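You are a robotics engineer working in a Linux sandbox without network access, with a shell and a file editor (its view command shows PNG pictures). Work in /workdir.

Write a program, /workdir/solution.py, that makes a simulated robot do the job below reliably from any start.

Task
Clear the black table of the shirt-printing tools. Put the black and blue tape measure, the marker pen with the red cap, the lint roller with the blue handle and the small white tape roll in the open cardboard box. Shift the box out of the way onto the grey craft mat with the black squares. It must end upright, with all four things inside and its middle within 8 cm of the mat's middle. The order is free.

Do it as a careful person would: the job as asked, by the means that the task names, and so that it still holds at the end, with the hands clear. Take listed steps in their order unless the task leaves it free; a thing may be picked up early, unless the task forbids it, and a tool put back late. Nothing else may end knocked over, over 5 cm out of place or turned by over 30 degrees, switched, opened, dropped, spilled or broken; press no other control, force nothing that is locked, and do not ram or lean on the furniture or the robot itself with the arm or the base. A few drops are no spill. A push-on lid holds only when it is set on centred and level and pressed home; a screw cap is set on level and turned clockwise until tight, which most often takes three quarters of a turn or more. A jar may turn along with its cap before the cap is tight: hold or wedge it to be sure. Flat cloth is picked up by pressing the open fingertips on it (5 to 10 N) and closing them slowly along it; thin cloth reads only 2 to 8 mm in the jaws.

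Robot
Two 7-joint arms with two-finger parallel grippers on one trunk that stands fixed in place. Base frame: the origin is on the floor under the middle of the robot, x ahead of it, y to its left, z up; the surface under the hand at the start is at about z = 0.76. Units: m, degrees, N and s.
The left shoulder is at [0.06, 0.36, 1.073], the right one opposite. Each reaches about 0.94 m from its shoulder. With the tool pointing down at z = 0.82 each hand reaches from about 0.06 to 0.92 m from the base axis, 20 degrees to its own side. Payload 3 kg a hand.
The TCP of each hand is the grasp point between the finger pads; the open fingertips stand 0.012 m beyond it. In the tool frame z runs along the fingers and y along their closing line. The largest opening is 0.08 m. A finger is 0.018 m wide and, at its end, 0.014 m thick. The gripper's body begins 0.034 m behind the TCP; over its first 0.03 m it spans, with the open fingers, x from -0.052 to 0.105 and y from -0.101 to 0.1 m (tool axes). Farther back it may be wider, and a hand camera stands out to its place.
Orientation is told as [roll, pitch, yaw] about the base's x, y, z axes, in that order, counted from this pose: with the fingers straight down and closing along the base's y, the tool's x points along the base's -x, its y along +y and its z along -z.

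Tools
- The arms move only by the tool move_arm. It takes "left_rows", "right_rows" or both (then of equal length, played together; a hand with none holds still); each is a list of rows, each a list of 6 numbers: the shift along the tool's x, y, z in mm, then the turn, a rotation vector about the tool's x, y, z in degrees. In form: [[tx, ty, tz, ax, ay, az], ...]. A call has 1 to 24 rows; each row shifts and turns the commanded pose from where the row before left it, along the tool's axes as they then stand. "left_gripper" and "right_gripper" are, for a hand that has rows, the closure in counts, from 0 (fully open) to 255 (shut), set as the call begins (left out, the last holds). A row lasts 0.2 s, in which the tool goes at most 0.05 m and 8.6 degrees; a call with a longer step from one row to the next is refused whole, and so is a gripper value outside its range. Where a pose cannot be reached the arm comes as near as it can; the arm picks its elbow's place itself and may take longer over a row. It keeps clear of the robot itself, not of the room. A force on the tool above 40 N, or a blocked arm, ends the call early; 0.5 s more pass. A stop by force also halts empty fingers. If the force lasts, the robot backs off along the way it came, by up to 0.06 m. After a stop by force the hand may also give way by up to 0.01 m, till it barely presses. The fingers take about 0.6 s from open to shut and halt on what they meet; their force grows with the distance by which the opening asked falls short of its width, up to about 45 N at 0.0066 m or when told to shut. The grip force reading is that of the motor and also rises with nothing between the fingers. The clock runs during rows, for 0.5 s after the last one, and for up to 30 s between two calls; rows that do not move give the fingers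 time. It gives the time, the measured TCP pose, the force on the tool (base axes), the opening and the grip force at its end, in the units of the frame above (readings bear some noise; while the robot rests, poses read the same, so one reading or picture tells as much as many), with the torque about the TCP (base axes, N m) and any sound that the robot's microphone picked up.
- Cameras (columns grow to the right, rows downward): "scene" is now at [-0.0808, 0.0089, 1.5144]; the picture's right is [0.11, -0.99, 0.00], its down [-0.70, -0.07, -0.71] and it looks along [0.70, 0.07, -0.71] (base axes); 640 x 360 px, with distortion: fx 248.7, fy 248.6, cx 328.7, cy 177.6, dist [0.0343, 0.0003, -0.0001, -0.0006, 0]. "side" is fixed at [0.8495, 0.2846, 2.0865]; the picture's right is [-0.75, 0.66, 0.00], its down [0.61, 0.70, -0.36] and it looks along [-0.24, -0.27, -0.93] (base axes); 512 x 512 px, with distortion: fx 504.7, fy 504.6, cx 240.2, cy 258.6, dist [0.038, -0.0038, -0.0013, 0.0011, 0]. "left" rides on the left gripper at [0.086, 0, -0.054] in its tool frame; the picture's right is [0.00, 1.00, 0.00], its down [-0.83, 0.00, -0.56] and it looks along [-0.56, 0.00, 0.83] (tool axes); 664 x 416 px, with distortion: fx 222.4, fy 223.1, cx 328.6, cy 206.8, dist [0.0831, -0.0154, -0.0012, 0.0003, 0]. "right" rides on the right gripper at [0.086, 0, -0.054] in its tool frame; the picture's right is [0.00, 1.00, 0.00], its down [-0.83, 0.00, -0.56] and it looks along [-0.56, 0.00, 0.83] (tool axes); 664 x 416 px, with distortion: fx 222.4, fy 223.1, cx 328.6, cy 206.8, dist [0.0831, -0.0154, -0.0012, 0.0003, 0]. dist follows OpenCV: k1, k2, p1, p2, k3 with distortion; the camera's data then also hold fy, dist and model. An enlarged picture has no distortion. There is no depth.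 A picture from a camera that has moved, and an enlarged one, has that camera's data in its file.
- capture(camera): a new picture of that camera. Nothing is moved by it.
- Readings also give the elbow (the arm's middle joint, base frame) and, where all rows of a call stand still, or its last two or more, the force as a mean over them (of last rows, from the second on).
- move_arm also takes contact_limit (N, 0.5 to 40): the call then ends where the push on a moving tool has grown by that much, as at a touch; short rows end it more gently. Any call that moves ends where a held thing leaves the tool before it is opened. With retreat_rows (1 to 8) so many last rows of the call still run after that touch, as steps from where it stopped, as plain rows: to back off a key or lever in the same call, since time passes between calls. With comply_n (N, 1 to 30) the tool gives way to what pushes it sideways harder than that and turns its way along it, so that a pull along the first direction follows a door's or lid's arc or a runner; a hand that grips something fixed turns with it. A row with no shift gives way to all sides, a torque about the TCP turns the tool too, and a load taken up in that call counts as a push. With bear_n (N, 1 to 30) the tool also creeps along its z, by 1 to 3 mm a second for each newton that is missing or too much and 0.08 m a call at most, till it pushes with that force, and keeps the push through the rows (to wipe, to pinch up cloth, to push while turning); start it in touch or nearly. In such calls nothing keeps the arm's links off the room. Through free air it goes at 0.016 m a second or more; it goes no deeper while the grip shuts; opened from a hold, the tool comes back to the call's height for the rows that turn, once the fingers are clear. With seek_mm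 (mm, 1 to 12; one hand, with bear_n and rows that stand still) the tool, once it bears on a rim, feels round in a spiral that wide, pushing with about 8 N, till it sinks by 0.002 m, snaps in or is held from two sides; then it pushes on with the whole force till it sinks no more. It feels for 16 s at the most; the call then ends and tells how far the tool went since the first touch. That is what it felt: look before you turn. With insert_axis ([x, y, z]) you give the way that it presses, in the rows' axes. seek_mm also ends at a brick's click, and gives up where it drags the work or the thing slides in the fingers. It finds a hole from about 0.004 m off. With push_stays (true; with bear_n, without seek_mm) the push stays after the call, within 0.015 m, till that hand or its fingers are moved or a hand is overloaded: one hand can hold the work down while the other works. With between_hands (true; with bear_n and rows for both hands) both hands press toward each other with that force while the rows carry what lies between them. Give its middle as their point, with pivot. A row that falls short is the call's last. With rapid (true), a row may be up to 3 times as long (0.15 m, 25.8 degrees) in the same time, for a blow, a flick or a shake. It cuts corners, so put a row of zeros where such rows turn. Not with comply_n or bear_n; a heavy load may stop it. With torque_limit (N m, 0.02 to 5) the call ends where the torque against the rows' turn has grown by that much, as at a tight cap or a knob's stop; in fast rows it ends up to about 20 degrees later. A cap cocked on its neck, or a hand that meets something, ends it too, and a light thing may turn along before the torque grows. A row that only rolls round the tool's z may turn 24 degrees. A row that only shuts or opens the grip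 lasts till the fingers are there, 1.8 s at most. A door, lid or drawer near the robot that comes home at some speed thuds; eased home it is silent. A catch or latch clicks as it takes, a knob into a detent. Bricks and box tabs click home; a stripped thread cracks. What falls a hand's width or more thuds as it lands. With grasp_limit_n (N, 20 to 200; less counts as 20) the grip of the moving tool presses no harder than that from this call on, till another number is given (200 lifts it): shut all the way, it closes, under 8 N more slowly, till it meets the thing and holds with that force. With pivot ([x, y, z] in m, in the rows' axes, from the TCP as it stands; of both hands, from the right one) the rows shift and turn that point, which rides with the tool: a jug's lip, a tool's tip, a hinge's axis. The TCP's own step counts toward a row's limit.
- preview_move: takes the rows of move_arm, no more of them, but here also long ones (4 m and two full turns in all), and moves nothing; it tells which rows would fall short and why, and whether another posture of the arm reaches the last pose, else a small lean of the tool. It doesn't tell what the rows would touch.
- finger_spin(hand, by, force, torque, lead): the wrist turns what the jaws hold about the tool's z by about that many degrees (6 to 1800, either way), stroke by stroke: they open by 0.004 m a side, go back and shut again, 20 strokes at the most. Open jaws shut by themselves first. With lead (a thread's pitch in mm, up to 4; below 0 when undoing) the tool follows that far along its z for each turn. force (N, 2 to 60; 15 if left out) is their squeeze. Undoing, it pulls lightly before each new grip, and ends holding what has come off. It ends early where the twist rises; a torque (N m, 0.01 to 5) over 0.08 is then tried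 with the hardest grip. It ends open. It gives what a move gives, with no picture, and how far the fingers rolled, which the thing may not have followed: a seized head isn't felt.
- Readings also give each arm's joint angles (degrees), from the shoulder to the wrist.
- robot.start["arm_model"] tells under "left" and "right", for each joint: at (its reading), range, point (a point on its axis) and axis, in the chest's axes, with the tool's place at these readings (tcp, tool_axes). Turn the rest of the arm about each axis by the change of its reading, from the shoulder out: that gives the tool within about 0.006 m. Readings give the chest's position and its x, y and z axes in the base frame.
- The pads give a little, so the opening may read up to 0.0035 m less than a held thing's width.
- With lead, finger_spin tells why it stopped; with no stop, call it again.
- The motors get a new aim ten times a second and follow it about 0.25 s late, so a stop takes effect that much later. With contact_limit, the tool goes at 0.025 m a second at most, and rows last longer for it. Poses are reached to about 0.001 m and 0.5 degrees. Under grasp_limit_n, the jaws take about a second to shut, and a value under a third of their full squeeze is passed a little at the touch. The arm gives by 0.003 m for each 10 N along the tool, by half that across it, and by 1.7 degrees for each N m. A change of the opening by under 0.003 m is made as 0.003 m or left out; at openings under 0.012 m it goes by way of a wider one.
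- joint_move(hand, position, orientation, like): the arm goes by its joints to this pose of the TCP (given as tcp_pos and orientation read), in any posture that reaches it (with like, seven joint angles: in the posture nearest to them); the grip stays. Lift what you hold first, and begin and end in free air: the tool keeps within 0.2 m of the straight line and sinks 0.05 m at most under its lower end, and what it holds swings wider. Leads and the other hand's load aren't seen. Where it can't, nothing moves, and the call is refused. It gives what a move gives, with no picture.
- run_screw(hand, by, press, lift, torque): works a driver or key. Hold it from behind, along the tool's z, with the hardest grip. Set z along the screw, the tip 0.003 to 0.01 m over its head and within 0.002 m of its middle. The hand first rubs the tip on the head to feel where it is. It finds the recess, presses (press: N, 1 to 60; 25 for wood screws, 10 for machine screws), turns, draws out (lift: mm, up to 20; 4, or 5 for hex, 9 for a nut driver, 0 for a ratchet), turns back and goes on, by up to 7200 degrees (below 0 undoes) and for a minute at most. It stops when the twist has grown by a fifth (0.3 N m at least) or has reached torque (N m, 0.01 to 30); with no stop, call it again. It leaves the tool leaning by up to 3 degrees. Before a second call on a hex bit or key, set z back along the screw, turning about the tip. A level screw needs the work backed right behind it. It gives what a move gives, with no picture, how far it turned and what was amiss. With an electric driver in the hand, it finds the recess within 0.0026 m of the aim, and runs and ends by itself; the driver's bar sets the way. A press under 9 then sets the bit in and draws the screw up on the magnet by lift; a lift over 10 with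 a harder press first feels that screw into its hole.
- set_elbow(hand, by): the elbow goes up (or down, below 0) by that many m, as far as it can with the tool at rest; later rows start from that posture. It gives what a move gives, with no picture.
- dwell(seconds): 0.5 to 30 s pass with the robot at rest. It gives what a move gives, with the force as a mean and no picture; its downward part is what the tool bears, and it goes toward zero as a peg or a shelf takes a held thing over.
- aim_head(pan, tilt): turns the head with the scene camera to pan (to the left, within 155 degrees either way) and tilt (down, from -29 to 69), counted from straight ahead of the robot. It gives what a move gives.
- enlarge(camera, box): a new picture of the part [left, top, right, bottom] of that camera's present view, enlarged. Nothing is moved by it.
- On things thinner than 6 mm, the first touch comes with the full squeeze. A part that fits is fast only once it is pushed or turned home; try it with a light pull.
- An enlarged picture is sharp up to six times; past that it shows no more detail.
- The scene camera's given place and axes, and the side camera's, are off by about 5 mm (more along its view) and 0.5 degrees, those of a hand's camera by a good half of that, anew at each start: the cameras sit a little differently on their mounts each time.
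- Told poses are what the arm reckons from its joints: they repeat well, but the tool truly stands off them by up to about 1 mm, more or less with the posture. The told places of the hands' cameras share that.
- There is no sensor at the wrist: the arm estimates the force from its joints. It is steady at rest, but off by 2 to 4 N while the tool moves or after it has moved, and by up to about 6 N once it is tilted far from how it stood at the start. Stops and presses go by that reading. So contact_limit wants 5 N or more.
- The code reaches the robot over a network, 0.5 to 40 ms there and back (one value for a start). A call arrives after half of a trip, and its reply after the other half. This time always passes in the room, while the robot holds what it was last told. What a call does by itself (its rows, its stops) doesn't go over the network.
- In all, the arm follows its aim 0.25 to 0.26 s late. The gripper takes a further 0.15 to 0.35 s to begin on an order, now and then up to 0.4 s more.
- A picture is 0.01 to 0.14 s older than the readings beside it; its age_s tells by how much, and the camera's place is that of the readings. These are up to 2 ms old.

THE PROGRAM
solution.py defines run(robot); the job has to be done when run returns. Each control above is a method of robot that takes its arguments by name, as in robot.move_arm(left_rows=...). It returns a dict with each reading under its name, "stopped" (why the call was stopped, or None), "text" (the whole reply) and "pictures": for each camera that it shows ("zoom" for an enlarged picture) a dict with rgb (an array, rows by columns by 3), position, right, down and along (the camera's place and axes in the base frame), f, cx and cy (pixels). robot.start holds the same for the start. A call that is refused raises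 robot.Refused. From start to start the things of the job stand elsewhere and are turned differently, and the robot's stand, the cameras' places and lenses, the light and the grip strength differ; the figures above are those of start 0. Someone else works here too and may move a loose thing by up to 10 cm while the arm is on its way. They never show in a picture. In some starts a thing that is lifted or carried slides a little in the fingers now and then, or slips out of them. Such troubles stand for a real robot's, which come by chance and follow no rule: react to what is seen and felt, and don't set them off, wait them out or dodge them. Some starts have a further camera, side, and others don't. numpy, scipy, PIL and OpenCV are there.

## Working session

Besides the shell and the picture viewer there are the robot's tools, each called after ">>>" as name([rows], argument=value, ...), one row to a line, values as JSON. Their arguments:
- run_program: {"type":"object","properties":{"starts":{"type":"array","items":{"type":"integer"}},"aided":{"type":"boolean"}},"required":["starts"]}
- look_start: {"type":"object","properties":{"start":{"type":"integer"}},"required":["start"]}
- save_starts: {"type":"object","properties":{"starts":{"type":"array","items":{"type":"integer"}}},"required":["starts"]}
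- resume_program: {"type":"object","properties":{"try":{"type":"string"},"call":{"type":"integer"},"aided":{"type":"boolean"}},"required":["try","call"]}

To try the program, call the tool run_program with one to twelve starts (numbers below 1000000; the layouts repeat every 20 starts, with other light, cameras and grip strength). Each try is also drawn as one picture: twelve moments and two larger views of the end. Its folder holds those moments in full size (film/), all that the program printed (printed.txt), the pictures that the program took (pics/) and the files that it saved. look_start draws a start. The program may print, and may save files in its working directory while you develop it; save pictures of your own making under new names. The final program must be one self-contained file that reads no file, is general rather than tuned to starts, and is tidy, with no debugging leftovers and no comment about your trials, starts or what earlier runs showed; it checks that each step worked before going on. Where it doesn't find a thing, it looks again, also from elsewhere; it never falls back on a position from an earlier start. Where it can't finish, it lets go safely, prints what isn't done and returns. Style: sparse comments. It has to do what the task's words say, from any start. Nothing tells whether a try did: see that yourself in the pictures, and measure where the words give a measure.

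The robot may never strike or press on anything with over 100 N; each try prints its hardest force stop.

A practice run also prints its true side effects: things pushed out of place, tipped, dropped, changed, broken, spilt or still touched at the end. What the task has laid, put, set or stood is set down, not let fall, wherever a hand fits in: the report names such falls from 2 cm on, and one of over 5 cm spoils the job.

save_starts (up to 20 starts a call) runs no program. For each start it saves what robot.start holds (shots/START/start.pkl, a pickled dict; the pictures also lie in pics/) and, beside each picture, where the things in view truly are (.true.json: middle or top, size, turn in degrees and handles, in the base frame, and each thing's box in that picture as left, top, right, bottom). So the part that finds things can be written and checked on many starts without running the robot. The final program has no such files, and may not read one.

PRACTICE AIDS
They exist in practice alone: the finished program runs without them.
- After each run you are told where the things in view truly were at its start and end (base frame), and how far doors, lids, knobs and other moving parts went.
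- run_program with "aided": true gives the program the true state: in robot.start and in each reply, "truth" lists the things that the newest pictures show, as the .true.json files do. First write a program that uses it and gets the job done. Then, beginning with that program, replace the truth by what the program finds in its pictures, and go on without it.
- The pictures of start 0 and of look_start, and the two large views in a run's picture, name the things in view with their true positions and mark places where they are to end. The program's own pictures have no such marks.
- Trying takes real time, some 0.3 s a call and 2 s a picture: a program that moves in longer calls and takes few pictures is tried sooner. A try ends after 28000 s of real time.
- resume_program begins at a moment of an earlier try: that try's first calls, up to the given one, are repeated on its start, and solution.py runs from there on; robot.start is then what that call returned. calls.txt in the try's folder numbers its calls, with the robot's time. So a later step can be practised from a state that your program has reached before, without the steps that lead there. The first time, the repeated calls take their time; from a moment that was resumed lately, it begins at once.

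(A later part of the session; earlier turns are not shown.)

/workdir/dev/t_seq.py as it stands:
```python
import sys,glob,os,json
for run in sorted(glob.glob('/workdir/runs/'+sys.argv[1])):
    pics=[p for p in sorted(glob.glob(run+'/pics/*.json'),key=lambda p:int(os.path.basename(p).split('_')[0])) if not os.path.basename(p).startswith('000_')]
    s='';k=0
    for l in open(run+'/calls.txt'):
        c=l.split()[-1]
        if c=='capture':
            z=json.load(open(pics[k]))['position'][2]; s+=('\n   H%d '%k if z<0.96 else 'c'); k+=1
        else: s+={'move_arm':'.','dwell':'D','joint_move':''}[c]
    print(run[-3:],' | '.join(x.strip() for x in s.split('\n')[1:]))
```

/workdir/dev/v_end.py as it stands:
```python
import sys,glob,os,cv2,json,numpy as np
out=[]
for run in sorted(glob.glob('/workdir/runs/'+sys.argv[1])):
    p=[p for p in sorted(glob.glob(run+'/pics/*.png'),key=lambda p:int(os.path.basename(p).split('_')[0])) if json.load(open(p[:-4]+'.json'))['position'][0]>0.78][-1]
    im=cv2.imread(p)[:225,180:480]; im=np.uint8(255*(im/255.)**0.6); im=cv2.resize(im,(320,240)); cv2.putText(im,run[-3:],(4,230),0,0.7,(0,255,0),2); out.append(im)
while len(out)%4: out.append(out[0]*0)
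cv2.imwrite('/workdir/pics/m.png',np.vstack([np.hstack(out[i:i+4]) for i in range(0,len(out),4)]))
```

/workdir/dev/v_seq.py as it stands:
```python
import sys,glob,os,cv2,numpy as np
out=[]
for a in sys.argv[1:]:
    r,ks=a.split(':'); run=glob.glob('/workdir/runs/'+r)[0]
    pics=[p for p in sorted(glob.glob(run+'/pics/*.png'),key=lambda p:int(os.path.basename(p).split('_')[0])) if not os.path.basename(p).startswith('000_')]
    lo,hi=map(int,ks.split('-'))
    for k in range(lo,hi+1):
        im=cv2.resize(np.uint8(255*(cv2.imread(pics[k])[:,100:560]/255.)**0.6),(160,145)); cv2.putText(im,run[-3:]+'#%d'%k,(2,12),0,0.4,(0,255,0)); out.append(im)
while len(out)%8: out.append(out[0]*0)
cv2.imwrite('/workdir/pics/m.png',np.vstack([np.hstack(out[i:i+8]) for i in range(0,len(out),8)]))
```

>>> run_program(starts=[230,231,232,233,234,235,236,237,238,239])

```text
start 230: the program ran to its end; ended at 330 s after 168 calls; force stops 0; side effects: none; picture: runs/030_start230/film.png
truly, at the start (base frame, m): tape measure middle [0.361, -0.338, 0.793], turned -72.0 degrees; open cardboard box middle [0.537, 0.108, 0.84], turned -90.0 degrees; marker pen middle [0.292, 0.492, 0.769], turned 81.0 degrees; lint roller middle [0.318, 0.05, 0.786], turned -90.0 degrees; white tape roll middle [0.432, 0.265, 0.769], turned 35.0 degrees; craft mat middle [0.94, 0.14, 0.761], turned -90.0 degrees; wave transfer middle [0.615, 0.345, 0.76], its own corners [[0.57, 0.399, 0.76], [0.561, 0.3, 0.76], [0.66, 0.291, 0.76], [0.669, 0.39, 0.76]], 100% lying open
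truly, at the end (base frame, m): tape measure middle [0.881, 0.135, 0.801], turned 1.0 degrees; open cardboard box middle [0.913, 0.149, 0.842], turned -90.0 degrees; marker pen middle [0.934, 0.077, 0.776], turned 0.0 degrees; lint roller middle [0.914, 0.192, 0.794], turned -44.0 degrees; white tape roll middle [0.975, 0.241, 0.777], turned 23.0 degrees; craft mat middle [0.94, 0.14, 0.761], turned -90.0 degrees; blank fabric patch middle [0.45, 0.57, 0.761], its own corners [[0.407, 0.612, 0.761], [0.413, 0.522, 0.761], [0.493, 0.528, 0.761], [0.487, 0.618, 0.761]], 100% lying open
truly, parts that move: sticky roll turns from 0 (shut) to 360 (open) degrees: 0 at the start, -8.2 to 0 on the way, -8.2 at the end

start 231: the program ran to its end; ended at 350 s after 174 calls; force stops 0; side effects: none; picture: runs/030_start231/film.png
truly, at the start (base frame, m): tape measure middle [0.333, -0.283, 0.793], turned 121.0 degrees; open cardboard box middle [0.485, 0.104, 0.849], turned -90.0 degrees; marker pen middle [0.344, 0.459, 0.769], turned 3.0 degrees; lint roller middle [0.268, 0.05, 0.786], turned -90.0 degrees; white tape roll middle [0.43, 0.243, 0.769], turned 122.0 degrees; craft mat middle [0.89, 0.14, 0.761], turned -90.0 degrees; wave transfer middle [0.565, 0.345, 0.76], its own corners [[0.52, 0.399, 0.76], [0.511, 0.299, 0.76], [0.611, 0.291, 0.76], [0.619, 0.39, 0.76]], 100% lying open; flower transfer middle [0.57, 0.47, 0.76], its own corners [[0.515, 0.514, 0.76], [0.526, 0.415, 0.76], [0.625, 0.425, 0.76], [0.615, 0.525, 0.76]], 100% lying open
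truly, at the end (base frame, m): tape measure middle [0.842, 0.124, 0.801], turned 3.0 degrees; open cardboard box middle [0.892, 0.138, 0.842], turned -90.0 degrees; marker pen middle [0.915, 0.067, 0.776], turned 1.0 degrees; lint roller middle [0.887, 0.173, 0.794], turned -46.0 degrees; white tape roll middle [0.949, 0.23, 0.777], turned 126.0 degrees; craft mat middle [0.89, 0.14, 0.761], turned -90.0 degrees; blank fabric patch middle [0.4, 0.57, 0.761], its own corners [[0.357, 0.612, 0.761], [0.363, 0.522, 0.761], [0.443, 0.528, 0.761], [0.437, 0.618, 0.761]], 100% lying open; flower transfer middle [0.57, 0.47, 0.76], its own corners [[0.515, 0.514, 0.76], [0.526, 0.415, 0.76], [0.625, 0.425, 0.76], [0.615, 0.525, 0.76]], 100% lying open; wave transfer middle [0.565, 0.345, 0.76], its own corners [[0.52, 0.399, 0.76], [0.511, 0.299, 0.76], [0.611, 0.291, 0.76], [0.619, 0.39, 0.76]], 100% lying open
truly, parts that move: sticky roll turns from 0 (shut) to 360 (open) degrees: 0 at the start, -0.4 to 0 on the way, -0.4 at the end; heat press handle turns from 0 (shut) to 76 (open) degrees: -0 at the start, -0 to -0 on the way, -0 at the end

start 232: the program ran to its end; ended at 364 s after 190 calls; force stops 0; side effects: none; picture: runs/030_start232/film.png
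truly, at the start (base frame, m): tape measure middle [0.403, -0.149, 0.793], turned -125.0 degrees; open cardboard box middle [0.495, 0.111, 0.85], turned -90.0 degrees; marker pen middle [0.323, 0.246, 0.769], turned 39.0 degrees; lint roller middle [0.268, 0.05, 0.786], turned -90.0 degrees; white tape roll middle [0.389, 0.113, 0.769], turned -25.0 degrees; craft mat middle [0.89, 0.14, 0.761], turned -90.0 degrees
truly, at the end (base frame, m): tape measure middle [0.842, 0.124, 0.811], turned -11.0 degrees; open cardboard box middle [0.893, 0.137, 0.842], turned -90.0 degrees; marker pen middle [0.923, 0.084, 0.776], turned -26.0 degrees; lint roller middle [0.891, 0.17, 0.794], turned -43.0 degrees; white tape roll middle [0.947, 0.234, 0.777], turned -4.0 degrees; craft mat middle [0.89, 0.14, 0.761], turned -90.0 degrees; blank fabric patch middle [0.4, 0.57, 0.761], its own corners [[0.357, 0.612, 0.761], [0.363, 0.522, 0.761], [0.443, 0.528, 0.761], [0.437, 0.618, 0.761]], 100% lying open; flower transfer middle [0.57, 0.47, 0.76], its own corners [[0.515, 0.514, 0.76], [0.526, 0.415, 0.76], [0.625, 0.426, 0.76], [0.614, 0.525, 0.76]], 100% lying open; wave transfer middle [0.565, 0.345, 0.76], its own corners [[0.52, 0.399, 0.76], [0.511, 0.3, 0.76], [0.61, 0.291, 0.76], [0.619, 0.39, 0.76]], 100% lying open
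truly, parts that move: sticky roll turns from 0 (shut) to 360 (open) degrees: 0 at the start, -7 to 0.5 on the way, -7 at the end

start 233: the program ran to its end; ended at 356 s after 178 calls; force stops 0; side effects: none; picture: runs/030_start233/film.png
truly, at the start (base frame, m): tape measure middle [0.318, -0.208, 0.793], turned 44.0 degrees; open cardboard box middle [0.487, 0.008, 0.84], turned -90.0 degrees; marker pen middle [0.375, 0.367, 0.769], turned 174.0 degrees; lint roller middle [0.267, -0.05, 0.786], turned -90.0 degrees; white tape roll middle [0.28, 0.127, 0.769], turned 125.0 degrees; craft mat middle [0.89, 0.04, 0.761], turned -90.0 degrees; flower transfer middle [0.57, 0.37, 0.76], its own corners [[0.515, 0.414, 0.76], [0.526, 0.315, 0.76], [0.625, 0.325, 0.76], [0.615, 0.425, 0.76]], 100% lying open; wave transfer middle [0.565, 0.245, 0.76], its own corners [[0.52, 0.299, 0.76], [0.511, 0.199, 0.76], [0.61, 0.191, 0.76], [0.619, 0.29, 0.76]], 100% lying open; heat tape roll middle [0.725, 0.435, 0.767], turned -90.0 degrees
truly, at the end (base frame, m): tape measure middle [0.833, 0.033, 0.801], turned 179.0 degrees; open cardboard box middle [0.877, 0.048, 0.842], turned -90.0 degrees; marker pen middle [0.902, -0.032, 0.776], turned -180.0 degrees; lint roller middle [0.871, 0.084, 0.794], turned -46.0 degrees; white tape roll middle [0.936, 0.139, 0.777], turned 135.0 degrees; craft mat middle [0.89, 0.04, 0.761], turned -90.0 degrees; blank fabric patch middle [0.4, 0.47, 0.761], its own corners [[0.357, 0.512, 0.761], [0.363, 0.422, 0.761], [0.443, 0.428, 0.761], [0.437, 0.518, 0.761]], 100% lying open; flower transfer middle [0.57, 0.37, 0.76], its own corners [[0.515, 0.414, 0.76], [0.526, 0.315, 0.76], [0.625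, 0.325, 0.76], [0.615, 0.425, 0.76]], 100% lying open
truly, parts that move: sticky roll turns from 0 (shut) to 360 (open) degrees: 0 at the start, -0.4 to 0 on the way, -0.4 at the end

start 234: the program ran to its end; ended at 388 s after 207 calls; force stops 0; side effects: none; picture: runs/030_start234/film.png
truly, at the start (base frame, m): tape measure middle [0.446, -0.116, 0.793], turned 126.0 degrees; open cardboard box middle [0.538, 0.109, 0.85], turned -90.0 degrees; marker pen middle [0.453, 0.198, 0.769], turned -124.0 degrees; lint roller middle [0.318, 0.05, 0.786], turned -90.0 degrees; white tape roll middle [0.351, 0.273, 0.769], turned 25.0 degrees; craft mat middle [0.94, 0.14, 0.761], turned -90.0 degrees
truly, at the end (base frame, m): tape measure middle [0.874, 0.129, 0.801], turned 0.0 degrees; open cardboard box middle [0.914, 0.144, 0.842], turned -90.0 degrees; marker pen middle [0.936, 0.071, 0.776], turned 2.0 degrees; lint roller middle [0.916, 0.184, 0.794], turned -47.0 degrees; white tape roll middle [0.967, 0.238, 0.777], turned 3.0 degrees; craft mat middle [0.94, 0.14, 0.761], turned -90.0 degrees; blank fabric patch middle [0.45, 0.57, 0.761], its own corners [[0.407, 0.612, 0.761], [0.413, 0.522, 0.761], [0.493, 0.528, 0.761], [0.487, 0.618, 0.761]], 100% lying open
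truly, parts that move: sticky roll turns from 0 (shut) to 360 (open) degrees: 0 at the start, 0 to 0.7 on the way, 0.3 at the end

start 235: the program ran to its end; ended at 371 s after 192 calls; force stops 0; side effects: none; picture: runs/030_start235/film.png
truly, at the start (base frame, m): tape measure middle [0.353, -0.244, 0.793], turned -64.0 degrees; open cardboard box middle [0.54, 0.164, 0.849], turned -90.0 degrees; marker pen middle [0.405, 0.334, 0.769], turned -54.0 degrees; lint roller middle [0.318, 0.1, 0.786], turned -90.0 degrees; white tape roll middle [0.429, 0.53, 0.769], turned 9.0 degrees; craft mat middle [0.94, 0.19, 0.761], turned -90.0 degrees
truly, at the end (base frame, m): tape measure middle [0.89, 0.181, 0.801], turned -1.0 degrees; open cardboard box middle [0.924, 0.196, 0.842], turned -90.0 degrees; marker pen middle [0.945, 0.122, 0.776], turned 1.0 degrees; lint roller middle [0.922, 0.237, 0.794], turned -45.0 degrees; white tape roll middle [0.981, 0.288, 0.777], turned -2.0 degrees; craft mat middle [0.94, 0.19, 0.761], turned -90.0 degrees; blank fabric patch middle [0.45, 0.62, 0.761], its own corners [[0.407, 0.662, 0.761], [0.413, 0.572, 0.761], [0.493, 0.578, 0.761], [0.487, 0.668, 0.761]], 100% lying open
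truly, parts that move: sticky roll turns from 0 (shut) to 360 (open) degrees: 0 at the start, -8.2 to 0.1 on the way, -8.2 at the end

start 236: the program ran to its end; ended at 342 s after 173 calls; force stops 0; side effects: none; picture: runs/030_start236/film.png
truly, at the start (base frame, m): tape measure middle [0.304, -0.371, 0.793], turned 43.0 degrees; open cardboard box middle [0.486, 0.103, 0.85], turned -90.0 degrees; marker pen middle [0.384, 0.406, 0.769], turned -72.0 degrees; lint roller middle [0.268, 0.05, 0.786], turned -90.0 degrees; white tape roll middle [0.422, 0.23, 0.769], turned -31.0 degrees; craft mat middle [0.89, 0.14, 0.761], turned -90.0 degrees; wave transfer middle [0.565, 0.345, 0.76], its own corners [[0.52, 0.399, 0.76], [0.511, 0.3, 0.76], [0.61, 0.291, 0.76], [0.619, 0.39, 0.76]], 100% lying open
truly, at the end (base frame, m): tape measure middle [0.84, 0.129, 0.801], turned 180.0 degrees; open cardboard box middle [0.891, 0.143, 0.842], turned -90.0 degrees; marker pen middle [0.915, 0.071, 0.776], turned 4.0 degrees; lint roller middle [0.887, 0.178, 0.794], turned -46.0 degrees; white tape roll middle [0.946, 0.237, 0.777], turned -28.0 degrees; craft mat middle [0.89, 0.14, 0.761], turned -90.0 degrees; blank fabric patch middle [0.4, 0.57, 0.761], its own corners [[0.357, 0.612, 0.761], [0.363, 0.522, 0.761], [0.443, 0.528, 0.761], [0.437, 0.618, 0.761]], 100% lying open; flower transfer middle [0.57, 0.47, 0.76], its own corners [[0.515, 0.514, 0.76], [0.526, 0.415, 0.76], [0.625, 0.426, 0.76], [0.614, 0.525, 0.76]], 100% lying open; wave transfer middle [0.565, 0.345, 0.76], its own corners [[0.52, 0.399, 0.76], [0.511, 0.3, 0.76], [0.61, 0.291, 0.76], [0.619, 0.39, 0.76]], 100% lying open
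truly, parts that move: sticky roll turns from 0 (shut) to 360 (open) degrees: 0 at the start, -0.1 to 0.1 on the way, -0.1 at the end; heat press handle turns from 0 (shut) to 76 (open) degrees: -0 at the start, -0 to -0 on the way, -0 at the end

start 237: the program ran to its end; ended at 315 s after 163 calls; force stops 0; side effects: none; picture: runs/030_start237/film.png
truly, at the start (base frame, m): tape measure middle [0.393, -0.202, 0.793], turned 141.0 degrees; open cardboard box middle [0.484, 0.011, 0.849], turned -91.0 degrees; marker pen middle [0.354, 0.141, 0.77], turned 2.0 degrees; lint roller middle [0.267, -0.05, 0.786], turned -90.0 degrees; white tape roll middle [0.369, 0.313, 0.769], turned 169.0 degrees; craft mat middle [0.89, 0.04, 0.761], turned -90.0 degrees
truly, at the end (base frame, m): tape measure middle [0.834, 0.035, 0.801], turned 0.0 degrees; open cardboard box middle [0.879, 0.048, 0.842], turned -90.0 degrees; marker pen middle [0.899, -0.024, 0.776], turned 0.0 degrees; lint roller middle [0.873, 0.085, 0.794], turned -46.0 degrees; white tape roll middle [0.933, 0.143, 0.777], turned 177.0 degrees; craft mat middle [0.89, 0.04, 0.761], turned -90.0 degrees; blank fabric patch middle [0.4, 0.47, 0.761], its own corners [[0.357, 0.512, 0.761], [0.363, 0.422, 0.761], [0.443, 0.428, 0.761], [0.437, 0.518, 0.761]], 100% lying open; flower transfer middle [0.57, 0.37, 0.76], its own corners [[0.515, 0.414, 0.76], [0.526, 0.315, 0.76], [0.625, 0.325, 0.76], [0.615, 0.425, 0.76]], 100% lying open
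truly, parts that move: sticky roll turns from 0 (shut) to 360 (open) degrees: 0 at the start, -0.2 to 0 on the way, -0.2 at the end

start 238: the program ran to its end; ended at 324 s after 162 calls; force stops 0; side effects: none; picture: runs/030_start238/film.png
truly, at the start (base frame, m): tape measure middle [0.399, -0.191, 0.793], turned -63.0 degrees; open cardboard box middle [0.496, 0.009, 0.85], turned -89.0 degrees; marker pen middle [0.362, 0.042, 0.769], turned -12.0 degrees; lint roller middle [0.268, -0.05, 0.786], turned -90.0 degrees; white tape roll middle [0.411, 0.319, 0.769], turned -130.0 degrees; craft mat middle [0.89, 0.04, 0.761], turned -90.0 degrees
truly, at the end (base frame, m): tape measure middle [0.84, 0.026, 0.801], turned 0.0 degrees; open cardboard box middle [0.876, 0.042, 0.842], turned -90.0 degrees; marker pen middle [0.898, -0.033, 0.776], turned -180.0 degrees; lint roller middle [0.874, 0.083, 0.794], turned -45.0 degrees; white tape roll middle [0.932, 0.137, 0.777], turned -132.0 degrees; craft mat middle [0.89, 0.04, 0.761], turned -90.0 degrees; blank fabric patch middle [0.4, 0.47, 0.761], its own corners [[0.357, 0.512, 0.761], [0.363, 0.422, 0.761], [0.443, 0.428, 0.761], [0.437, 0.518, 0.761]], 100% lying open; flower transfer middle [0.57, 0.37, 0.76], its own corners [[0.515, 0.414, 0.76], [0.526, 0.315, 0.76], [0.625, 0.326, 0.76], [0.614, 0.425, 0.76]], 100% lying open
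truly, parts that move: sticky roll turns from 0 (shut) to 360 (open) degrees: 0 at the start, -2.2 to 0 on the way, -2.2 at the end

start 239: the program ran to its end; ended at 374 s after 187 calls; force stops 0; side effects: none; picture: runs/030_start239/film.png
truly, at the start (base frame, m): tape measure middle [0.389, -0.185, 0.793], turned -167.0 degrees; open cardboard box middle [0.537, 0.158, 0.84], turned -90.0 degrees; marker pen middle [0.36, 0.372, 0.769], turned -58.0 degrees; lint roller middle [0.318, 0.1, 0.786], turned -90.0 degrees; white tape roll middle [0.338, 0.553, 0.769], turned 158.0 degrees; craft mat middle [0.94, 0.19, 0.761], turned -90.0 degrees
truly, at the end (base frame, m): tape measure middle [0.884, 0.174, 0.801], turned 0.0 degrees; open cardboard box middle [0.923, 0.188, 0.842], turned -90.0 degrees; marker pen middle [0.945, 0.115, 0.776], turned 0.0 degrees; lint roller middle [0.925, 0.224, 0.794], turned -46.0 degrees; white tape roll middle [0.985, 0.276, 0.777], turned 150.0 degrees; craft mat middle [0.94, 0.19, 0.761], turned -90.0 degrees; blank fabric patch middle [0.45, 0.62, 0.761], its own corners [[0.407, 0.662, 0.761], [0.413, 0.572, 0.761], [0.493, 0.578, 0.761], [0.487, 0.668, 0.761]], 100% lying open
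truly, parts that move: sticky roll turns from 0 (shut) to 360 (open) degrees: 0 at the start, -0.2 to 0 on the way, -0.2 at the end
```

```bash
cd /workdir && python3 dev/v_end.py '030_*' && cp pics/m.png pics/end030.png && python3 dev/t_seq.py '030_*'; cat runs/030_*/printed.txt | wc -c; python3 - <<'E'
import numpy as np
B={220:(.886,.089,.89,.09),221:(.925,.195,.94,.19),222:(.876,.046,.89,.04),223:(.897,.143,.89,.14),224:(.882,.052,.894,.041),225:(.925,.193,.94,.19),226:(.913,.145,.94,.14),227:(.912,.145,.94,.14),228:(.922,.196,.94,.19),229:(.925,.194,.94,.19),
230:(.913,.149,.94,.14),231:(.892,.138,.89,.14),232:(.893,.137,.89,.14),233:(.877,.048,.89,.04),234:(.914,.144,.94,.14),235:(.924,.196,.94,.19),236:(.891,.143,.89,.14),237:(.879,.048,.89,.04),238:(.876,.042,.89,.04),239:(.923,.188,.94,.19)}
print({k:round(100*float(np.hypot(v[0]-v[2],v[1]-v[3])),1) for k,v in B.items()})
E
```

```text
230 H9 .....c....D...........c.c.. | H13 .....c....D...........c.c.. | H17 .....c...........c..c.c.c.. | H23 .....c....D.D.....c...c..c..c.............c..
231 H9 .....c...............c.c.. | H13 .....c....D...........c.c.. | H17 .....c...........c..c.c.c.. | H23 ...c..c..c......c....D.....c..c..c..c.............c..
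232 H9 ......c..c.........c.c.. | H14 .....c...............c.c.. | H18 .....c...............c.c.. | H22 .....c......D.....c..c.c.c.. | H28 .....c....D.D.....c..c..c..c.............c..
233 H9 .....c...............c.c.. | H13 ......c.c.c.. | H17 .....c...............c.c.. | H21 .....c...........c..c.c.c.. | H27 .....c....D.....c..c..c..c.............c..
234 H9 ....D..c.c.. | H12 .....c....D...........c.c.. | H16 .....c...............c.c.. | H20 ....D..c.c.. | H23 ....D..c..c.........c.c.. | H28 .....c...........c.c.. | H32 .....c.........c..c..c..c...........c..
235 H10 .....c...............c.c.. | H14 ....D..c.c.. | H17 .....c...............c.c.. | H21 ....D.c.c.. | H24 .....c...........c..c.c.c.. | H30 .....c....D.....c...c..c..c.............c..
236 H12 .....c...............c.c.. | H16 .....c....D...........c.c.. | H20 .....c...........c..c.c.c..c.....c....D.....c..c..c..c.............c..
237 H9 .....c...............c.c.. | H13 .....c...............c.c.. | H17 .....c...........c..c.c..c.. | H23 ......c.........c..c..c..c.............c..
238 H9 .....c...............c.c.. | H13 ......c...............c.c.. | H17 .....c...........c..c.c.c.. | H23 .....c.........c..c..c..c.............c..
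239 H11 .....c...............c.c.. | H15 ....D..c.c.. | H18 .....c...............c.c.. | H22 .....c...........c..c.c.c.. | H28 .....c.........c...c..c..c.............c..
0
{220: 0.4, 221: 1.6, 222: 1.5, 223: 0.8, 224: 1.6, 225: 1.5, 226: 2.7, 227: 2.8, 228: 1.9, 229: 1.6, 230: 2.8, 231: 0.3, 232: 0.4, 233: 1.5, 234: 2.6, 235: 1.7, 236: 0.3, 237: 1.4, 238: 1.4, 239: 1.7}
```

View /workdir/pics/end030.png

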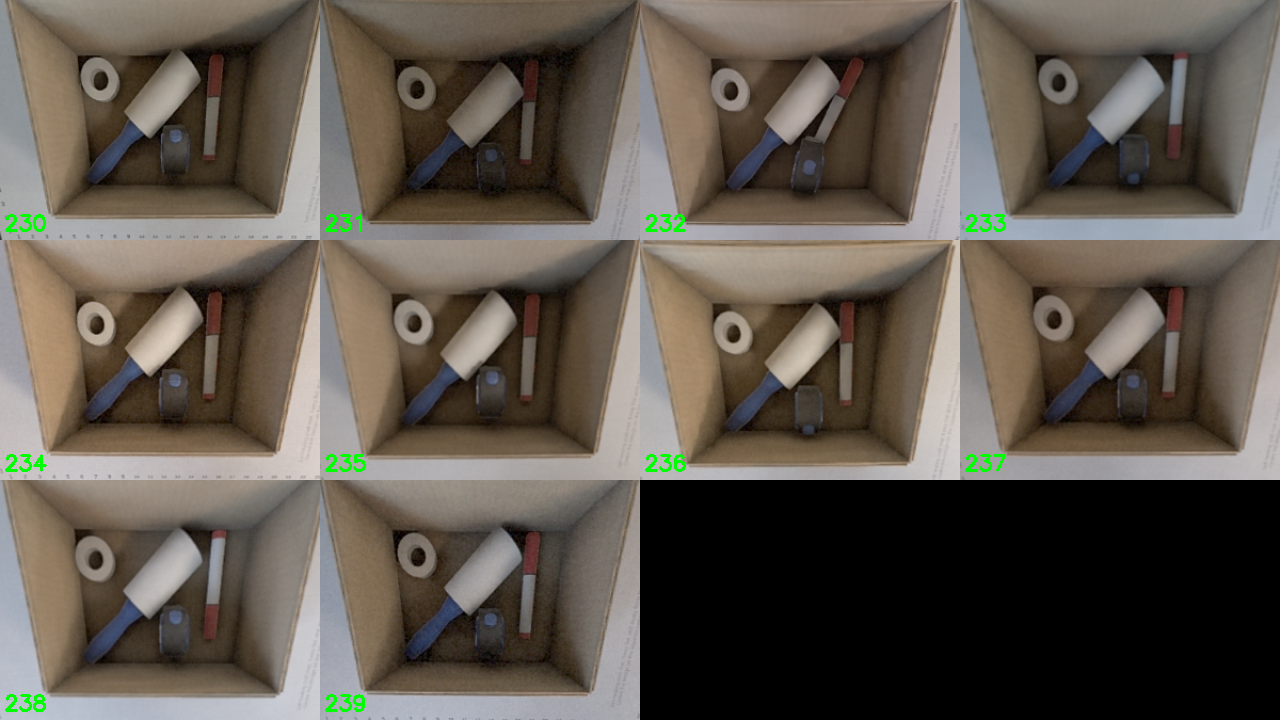

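View /workdir/runs/030_start234/film.png

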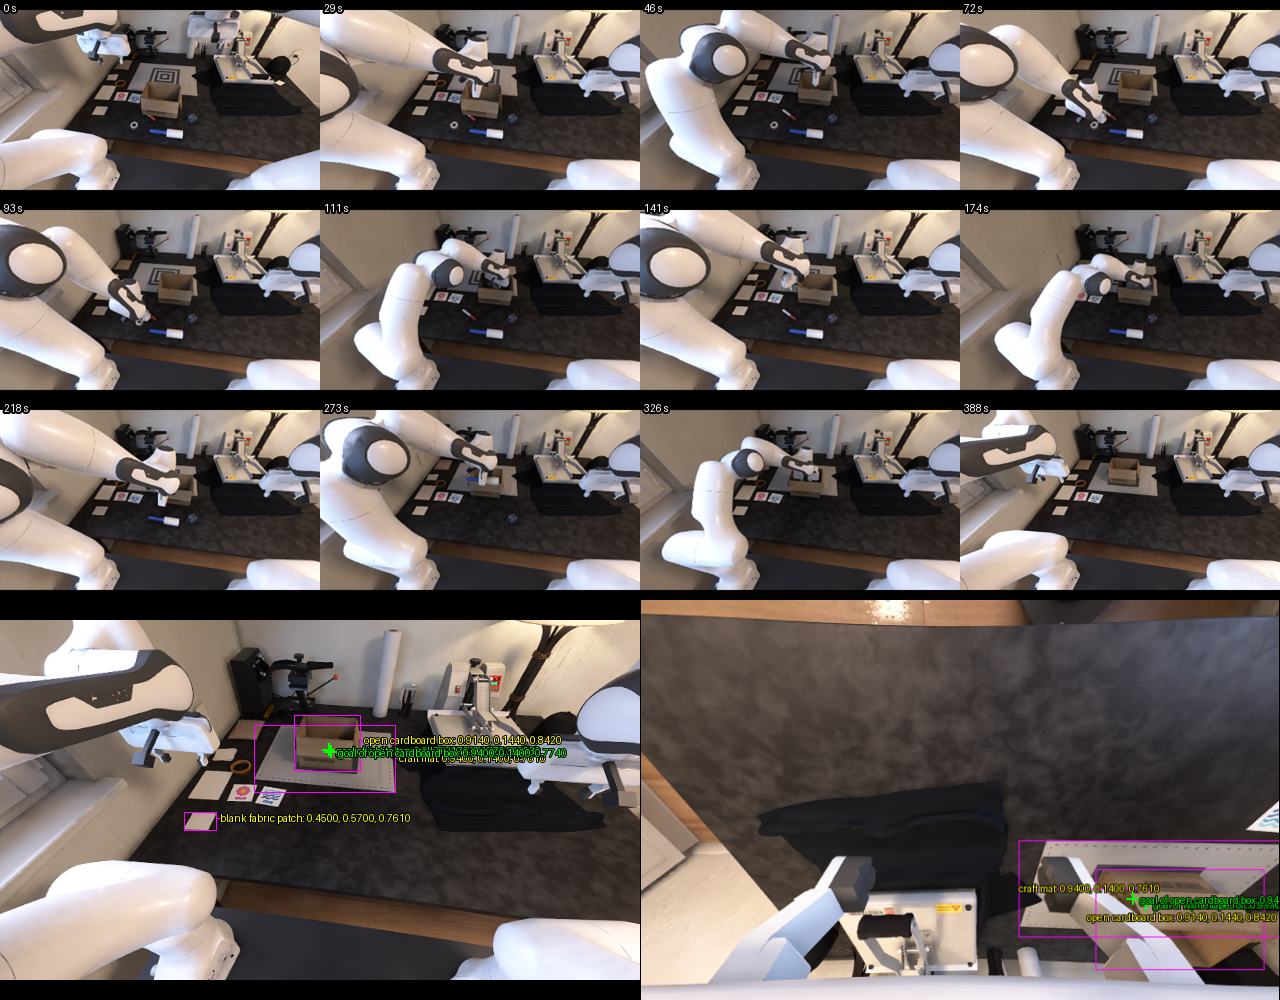

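```bash
cd /workdir && python3 dev/v_seq.py 029_start224:13-24 029_start224:30-33 029_start226:13-16 029_start222:9-10 029_start227:9-10 030_start232:9-14 030_start233:13-18 030_start231:23-26 030_start234:9-10 030_start234:20-25 030_start235:14-15 030_start235:21-22 030_start239:15-16; md5sum solution.py keep/v6_clean.py
```

```text
a2dc782650235834a966246d0034cd20  solution.py
a2dc782650235834a966246d0034cd20  keep/v6_clean.py
```

View /workdir/pics/m.png

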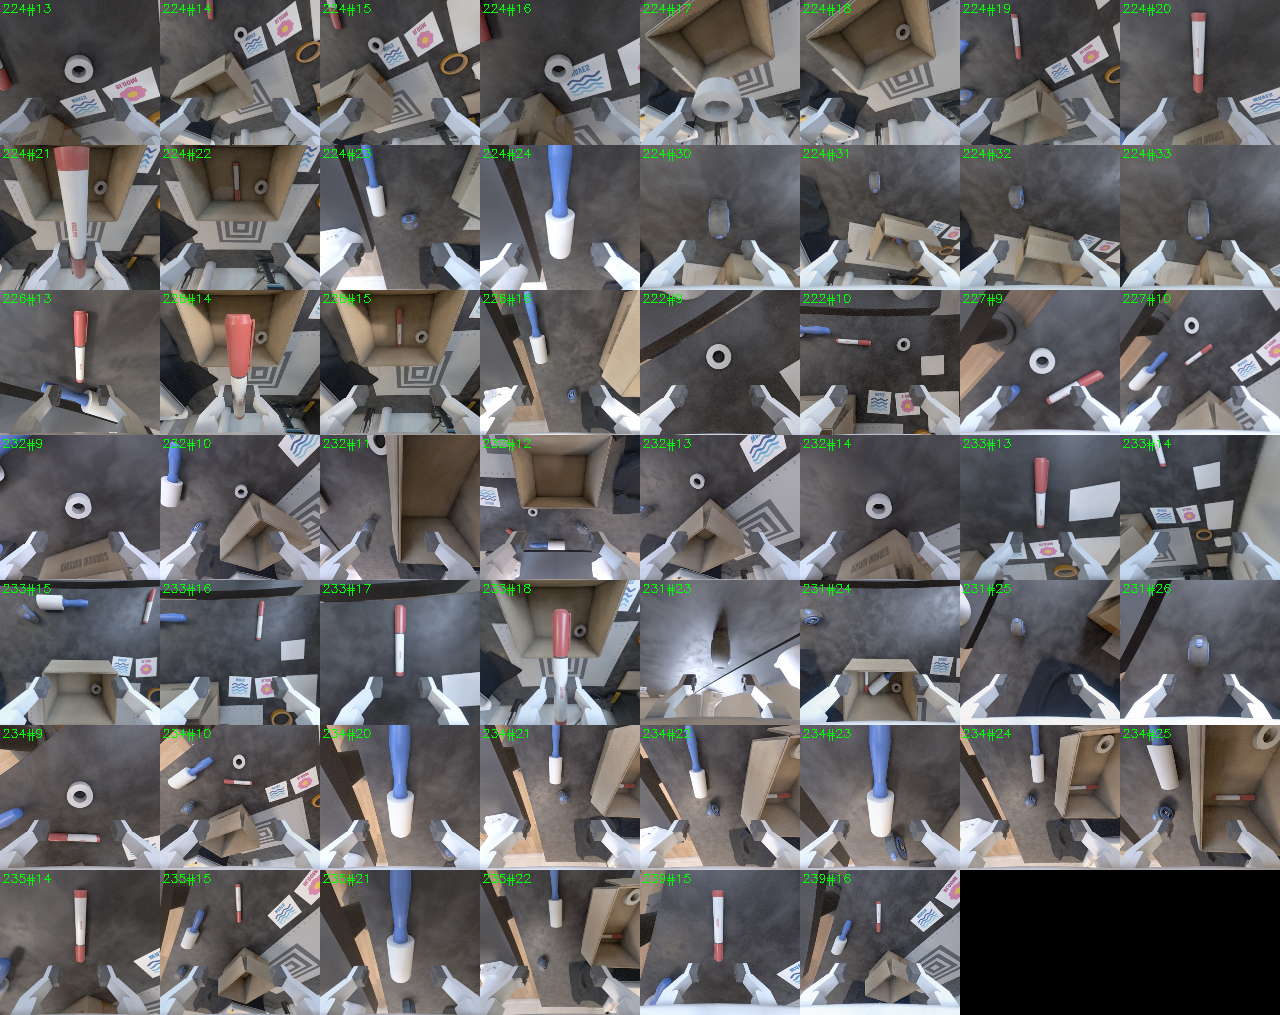

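```bash
cd /workdir && python3 - <<'E'
import glob
for run,k in (('029_start220',9),('029_start222',9),('029_start227',9),('030_start232',9),('030_start233',13),('030_start231',23),('029_start223',9)):
    L=[l.strip() for l in open('runs/%s/calls.txt'%run)]
    i=[n for n,l in enumerate(L) if l.endswith('capture')][k]
    print(run,' | '.join(L[i:i+9]))
E
python3 dev/v_seq.py 029_start220:8-11 029_start222:8-11 029_start227:8-11 030_start232:8-11 030_start233:12-15 030_start231:22-25; python3 -c "
import cv2; im=cv2.imread('/workdir/pics/m.png'); cv2.imwrite('/workdir/pics/m.png',cv2.resize(im,None,fx=1.3,fy=1.3))"
```

```text
029_start220 37 66.6 s capture | 38 69.0 s move_arm | 39 72.4 s move_arm | 40 74.6 s move_arm | 41 76.1 s move_arm | 42 76.1 s capture | 43 78.8 s move_arm | 44 80.5 s move_arm | 45 80.5 s capture
029_start222 37 66.3 s capture | 38 68.0 s move_arm | 39 71.5 s move_arm | 40 74.0 s move_arm | 41 75.5 s move_arm | 42 75.5 s capture | 43 78.5 s move_arm | 44 80.2 s move_arm | 45 80.2 s capture
029_start227 38 70.0 s capture | 39 73.3 s move_arm | 40 76.9 s move_arm | 41 78.2 s move_arm | 42 79.5 s move_arm | 43 81.7 s move_arm | 44 82.8 s move_arm | 45 82.8 s capture | 46 85.9 s move_arm
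030_start232 37 66.4 s capture | 38 69.8 s move_arm | 39 73.3 s move_arm | 40 74.8 s move_arm | 41 76.3 s move_arm | 42 78.5 s move_arm | 43 80.0 s move_arm | 44 80.0 s capture | 45 83.9 s move_arm
030_start233 64 122.7 s capture | 65 125.1 s move_arm | 66 128.6 s move_arm | 67 130.4 s move_arm | 68 131.7 s move_arm | 69 133.9 s move_arm | 70 135.0 s move_arm | 71 135.0 s capture | 72 140.5 s move_arm
030_start231 120 231.0 s capture | 121 235.2 s move_arm | 122 239.1 s move_arm | 123 242.4 s move_arm | 124 242.4 s capture | 125 247.9 s move_arm | 126 250.2 s move_arm | 127 250.2 s capture | 128 254.2 s joint_move
029_start223 37 67.4 s capture | 38 69.6 s move_arm | 39 73.1 s move_arm | 40 75.0 s move_arm | 41 77.9 s move_arm | 42 80.6 s move_arm | 43 80.6 s capture | 44 82.7 s move_arm | 45 88.0 s move_arm
```

View /workdir/pics/m.png

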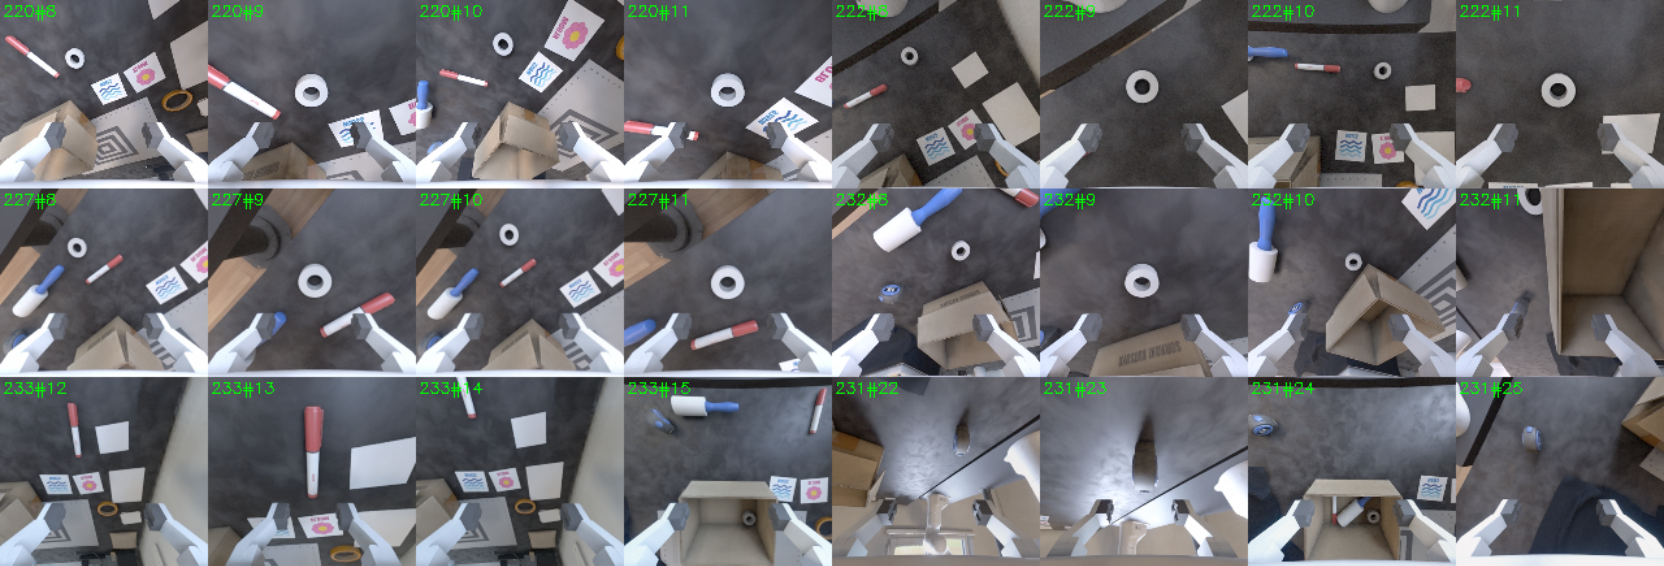

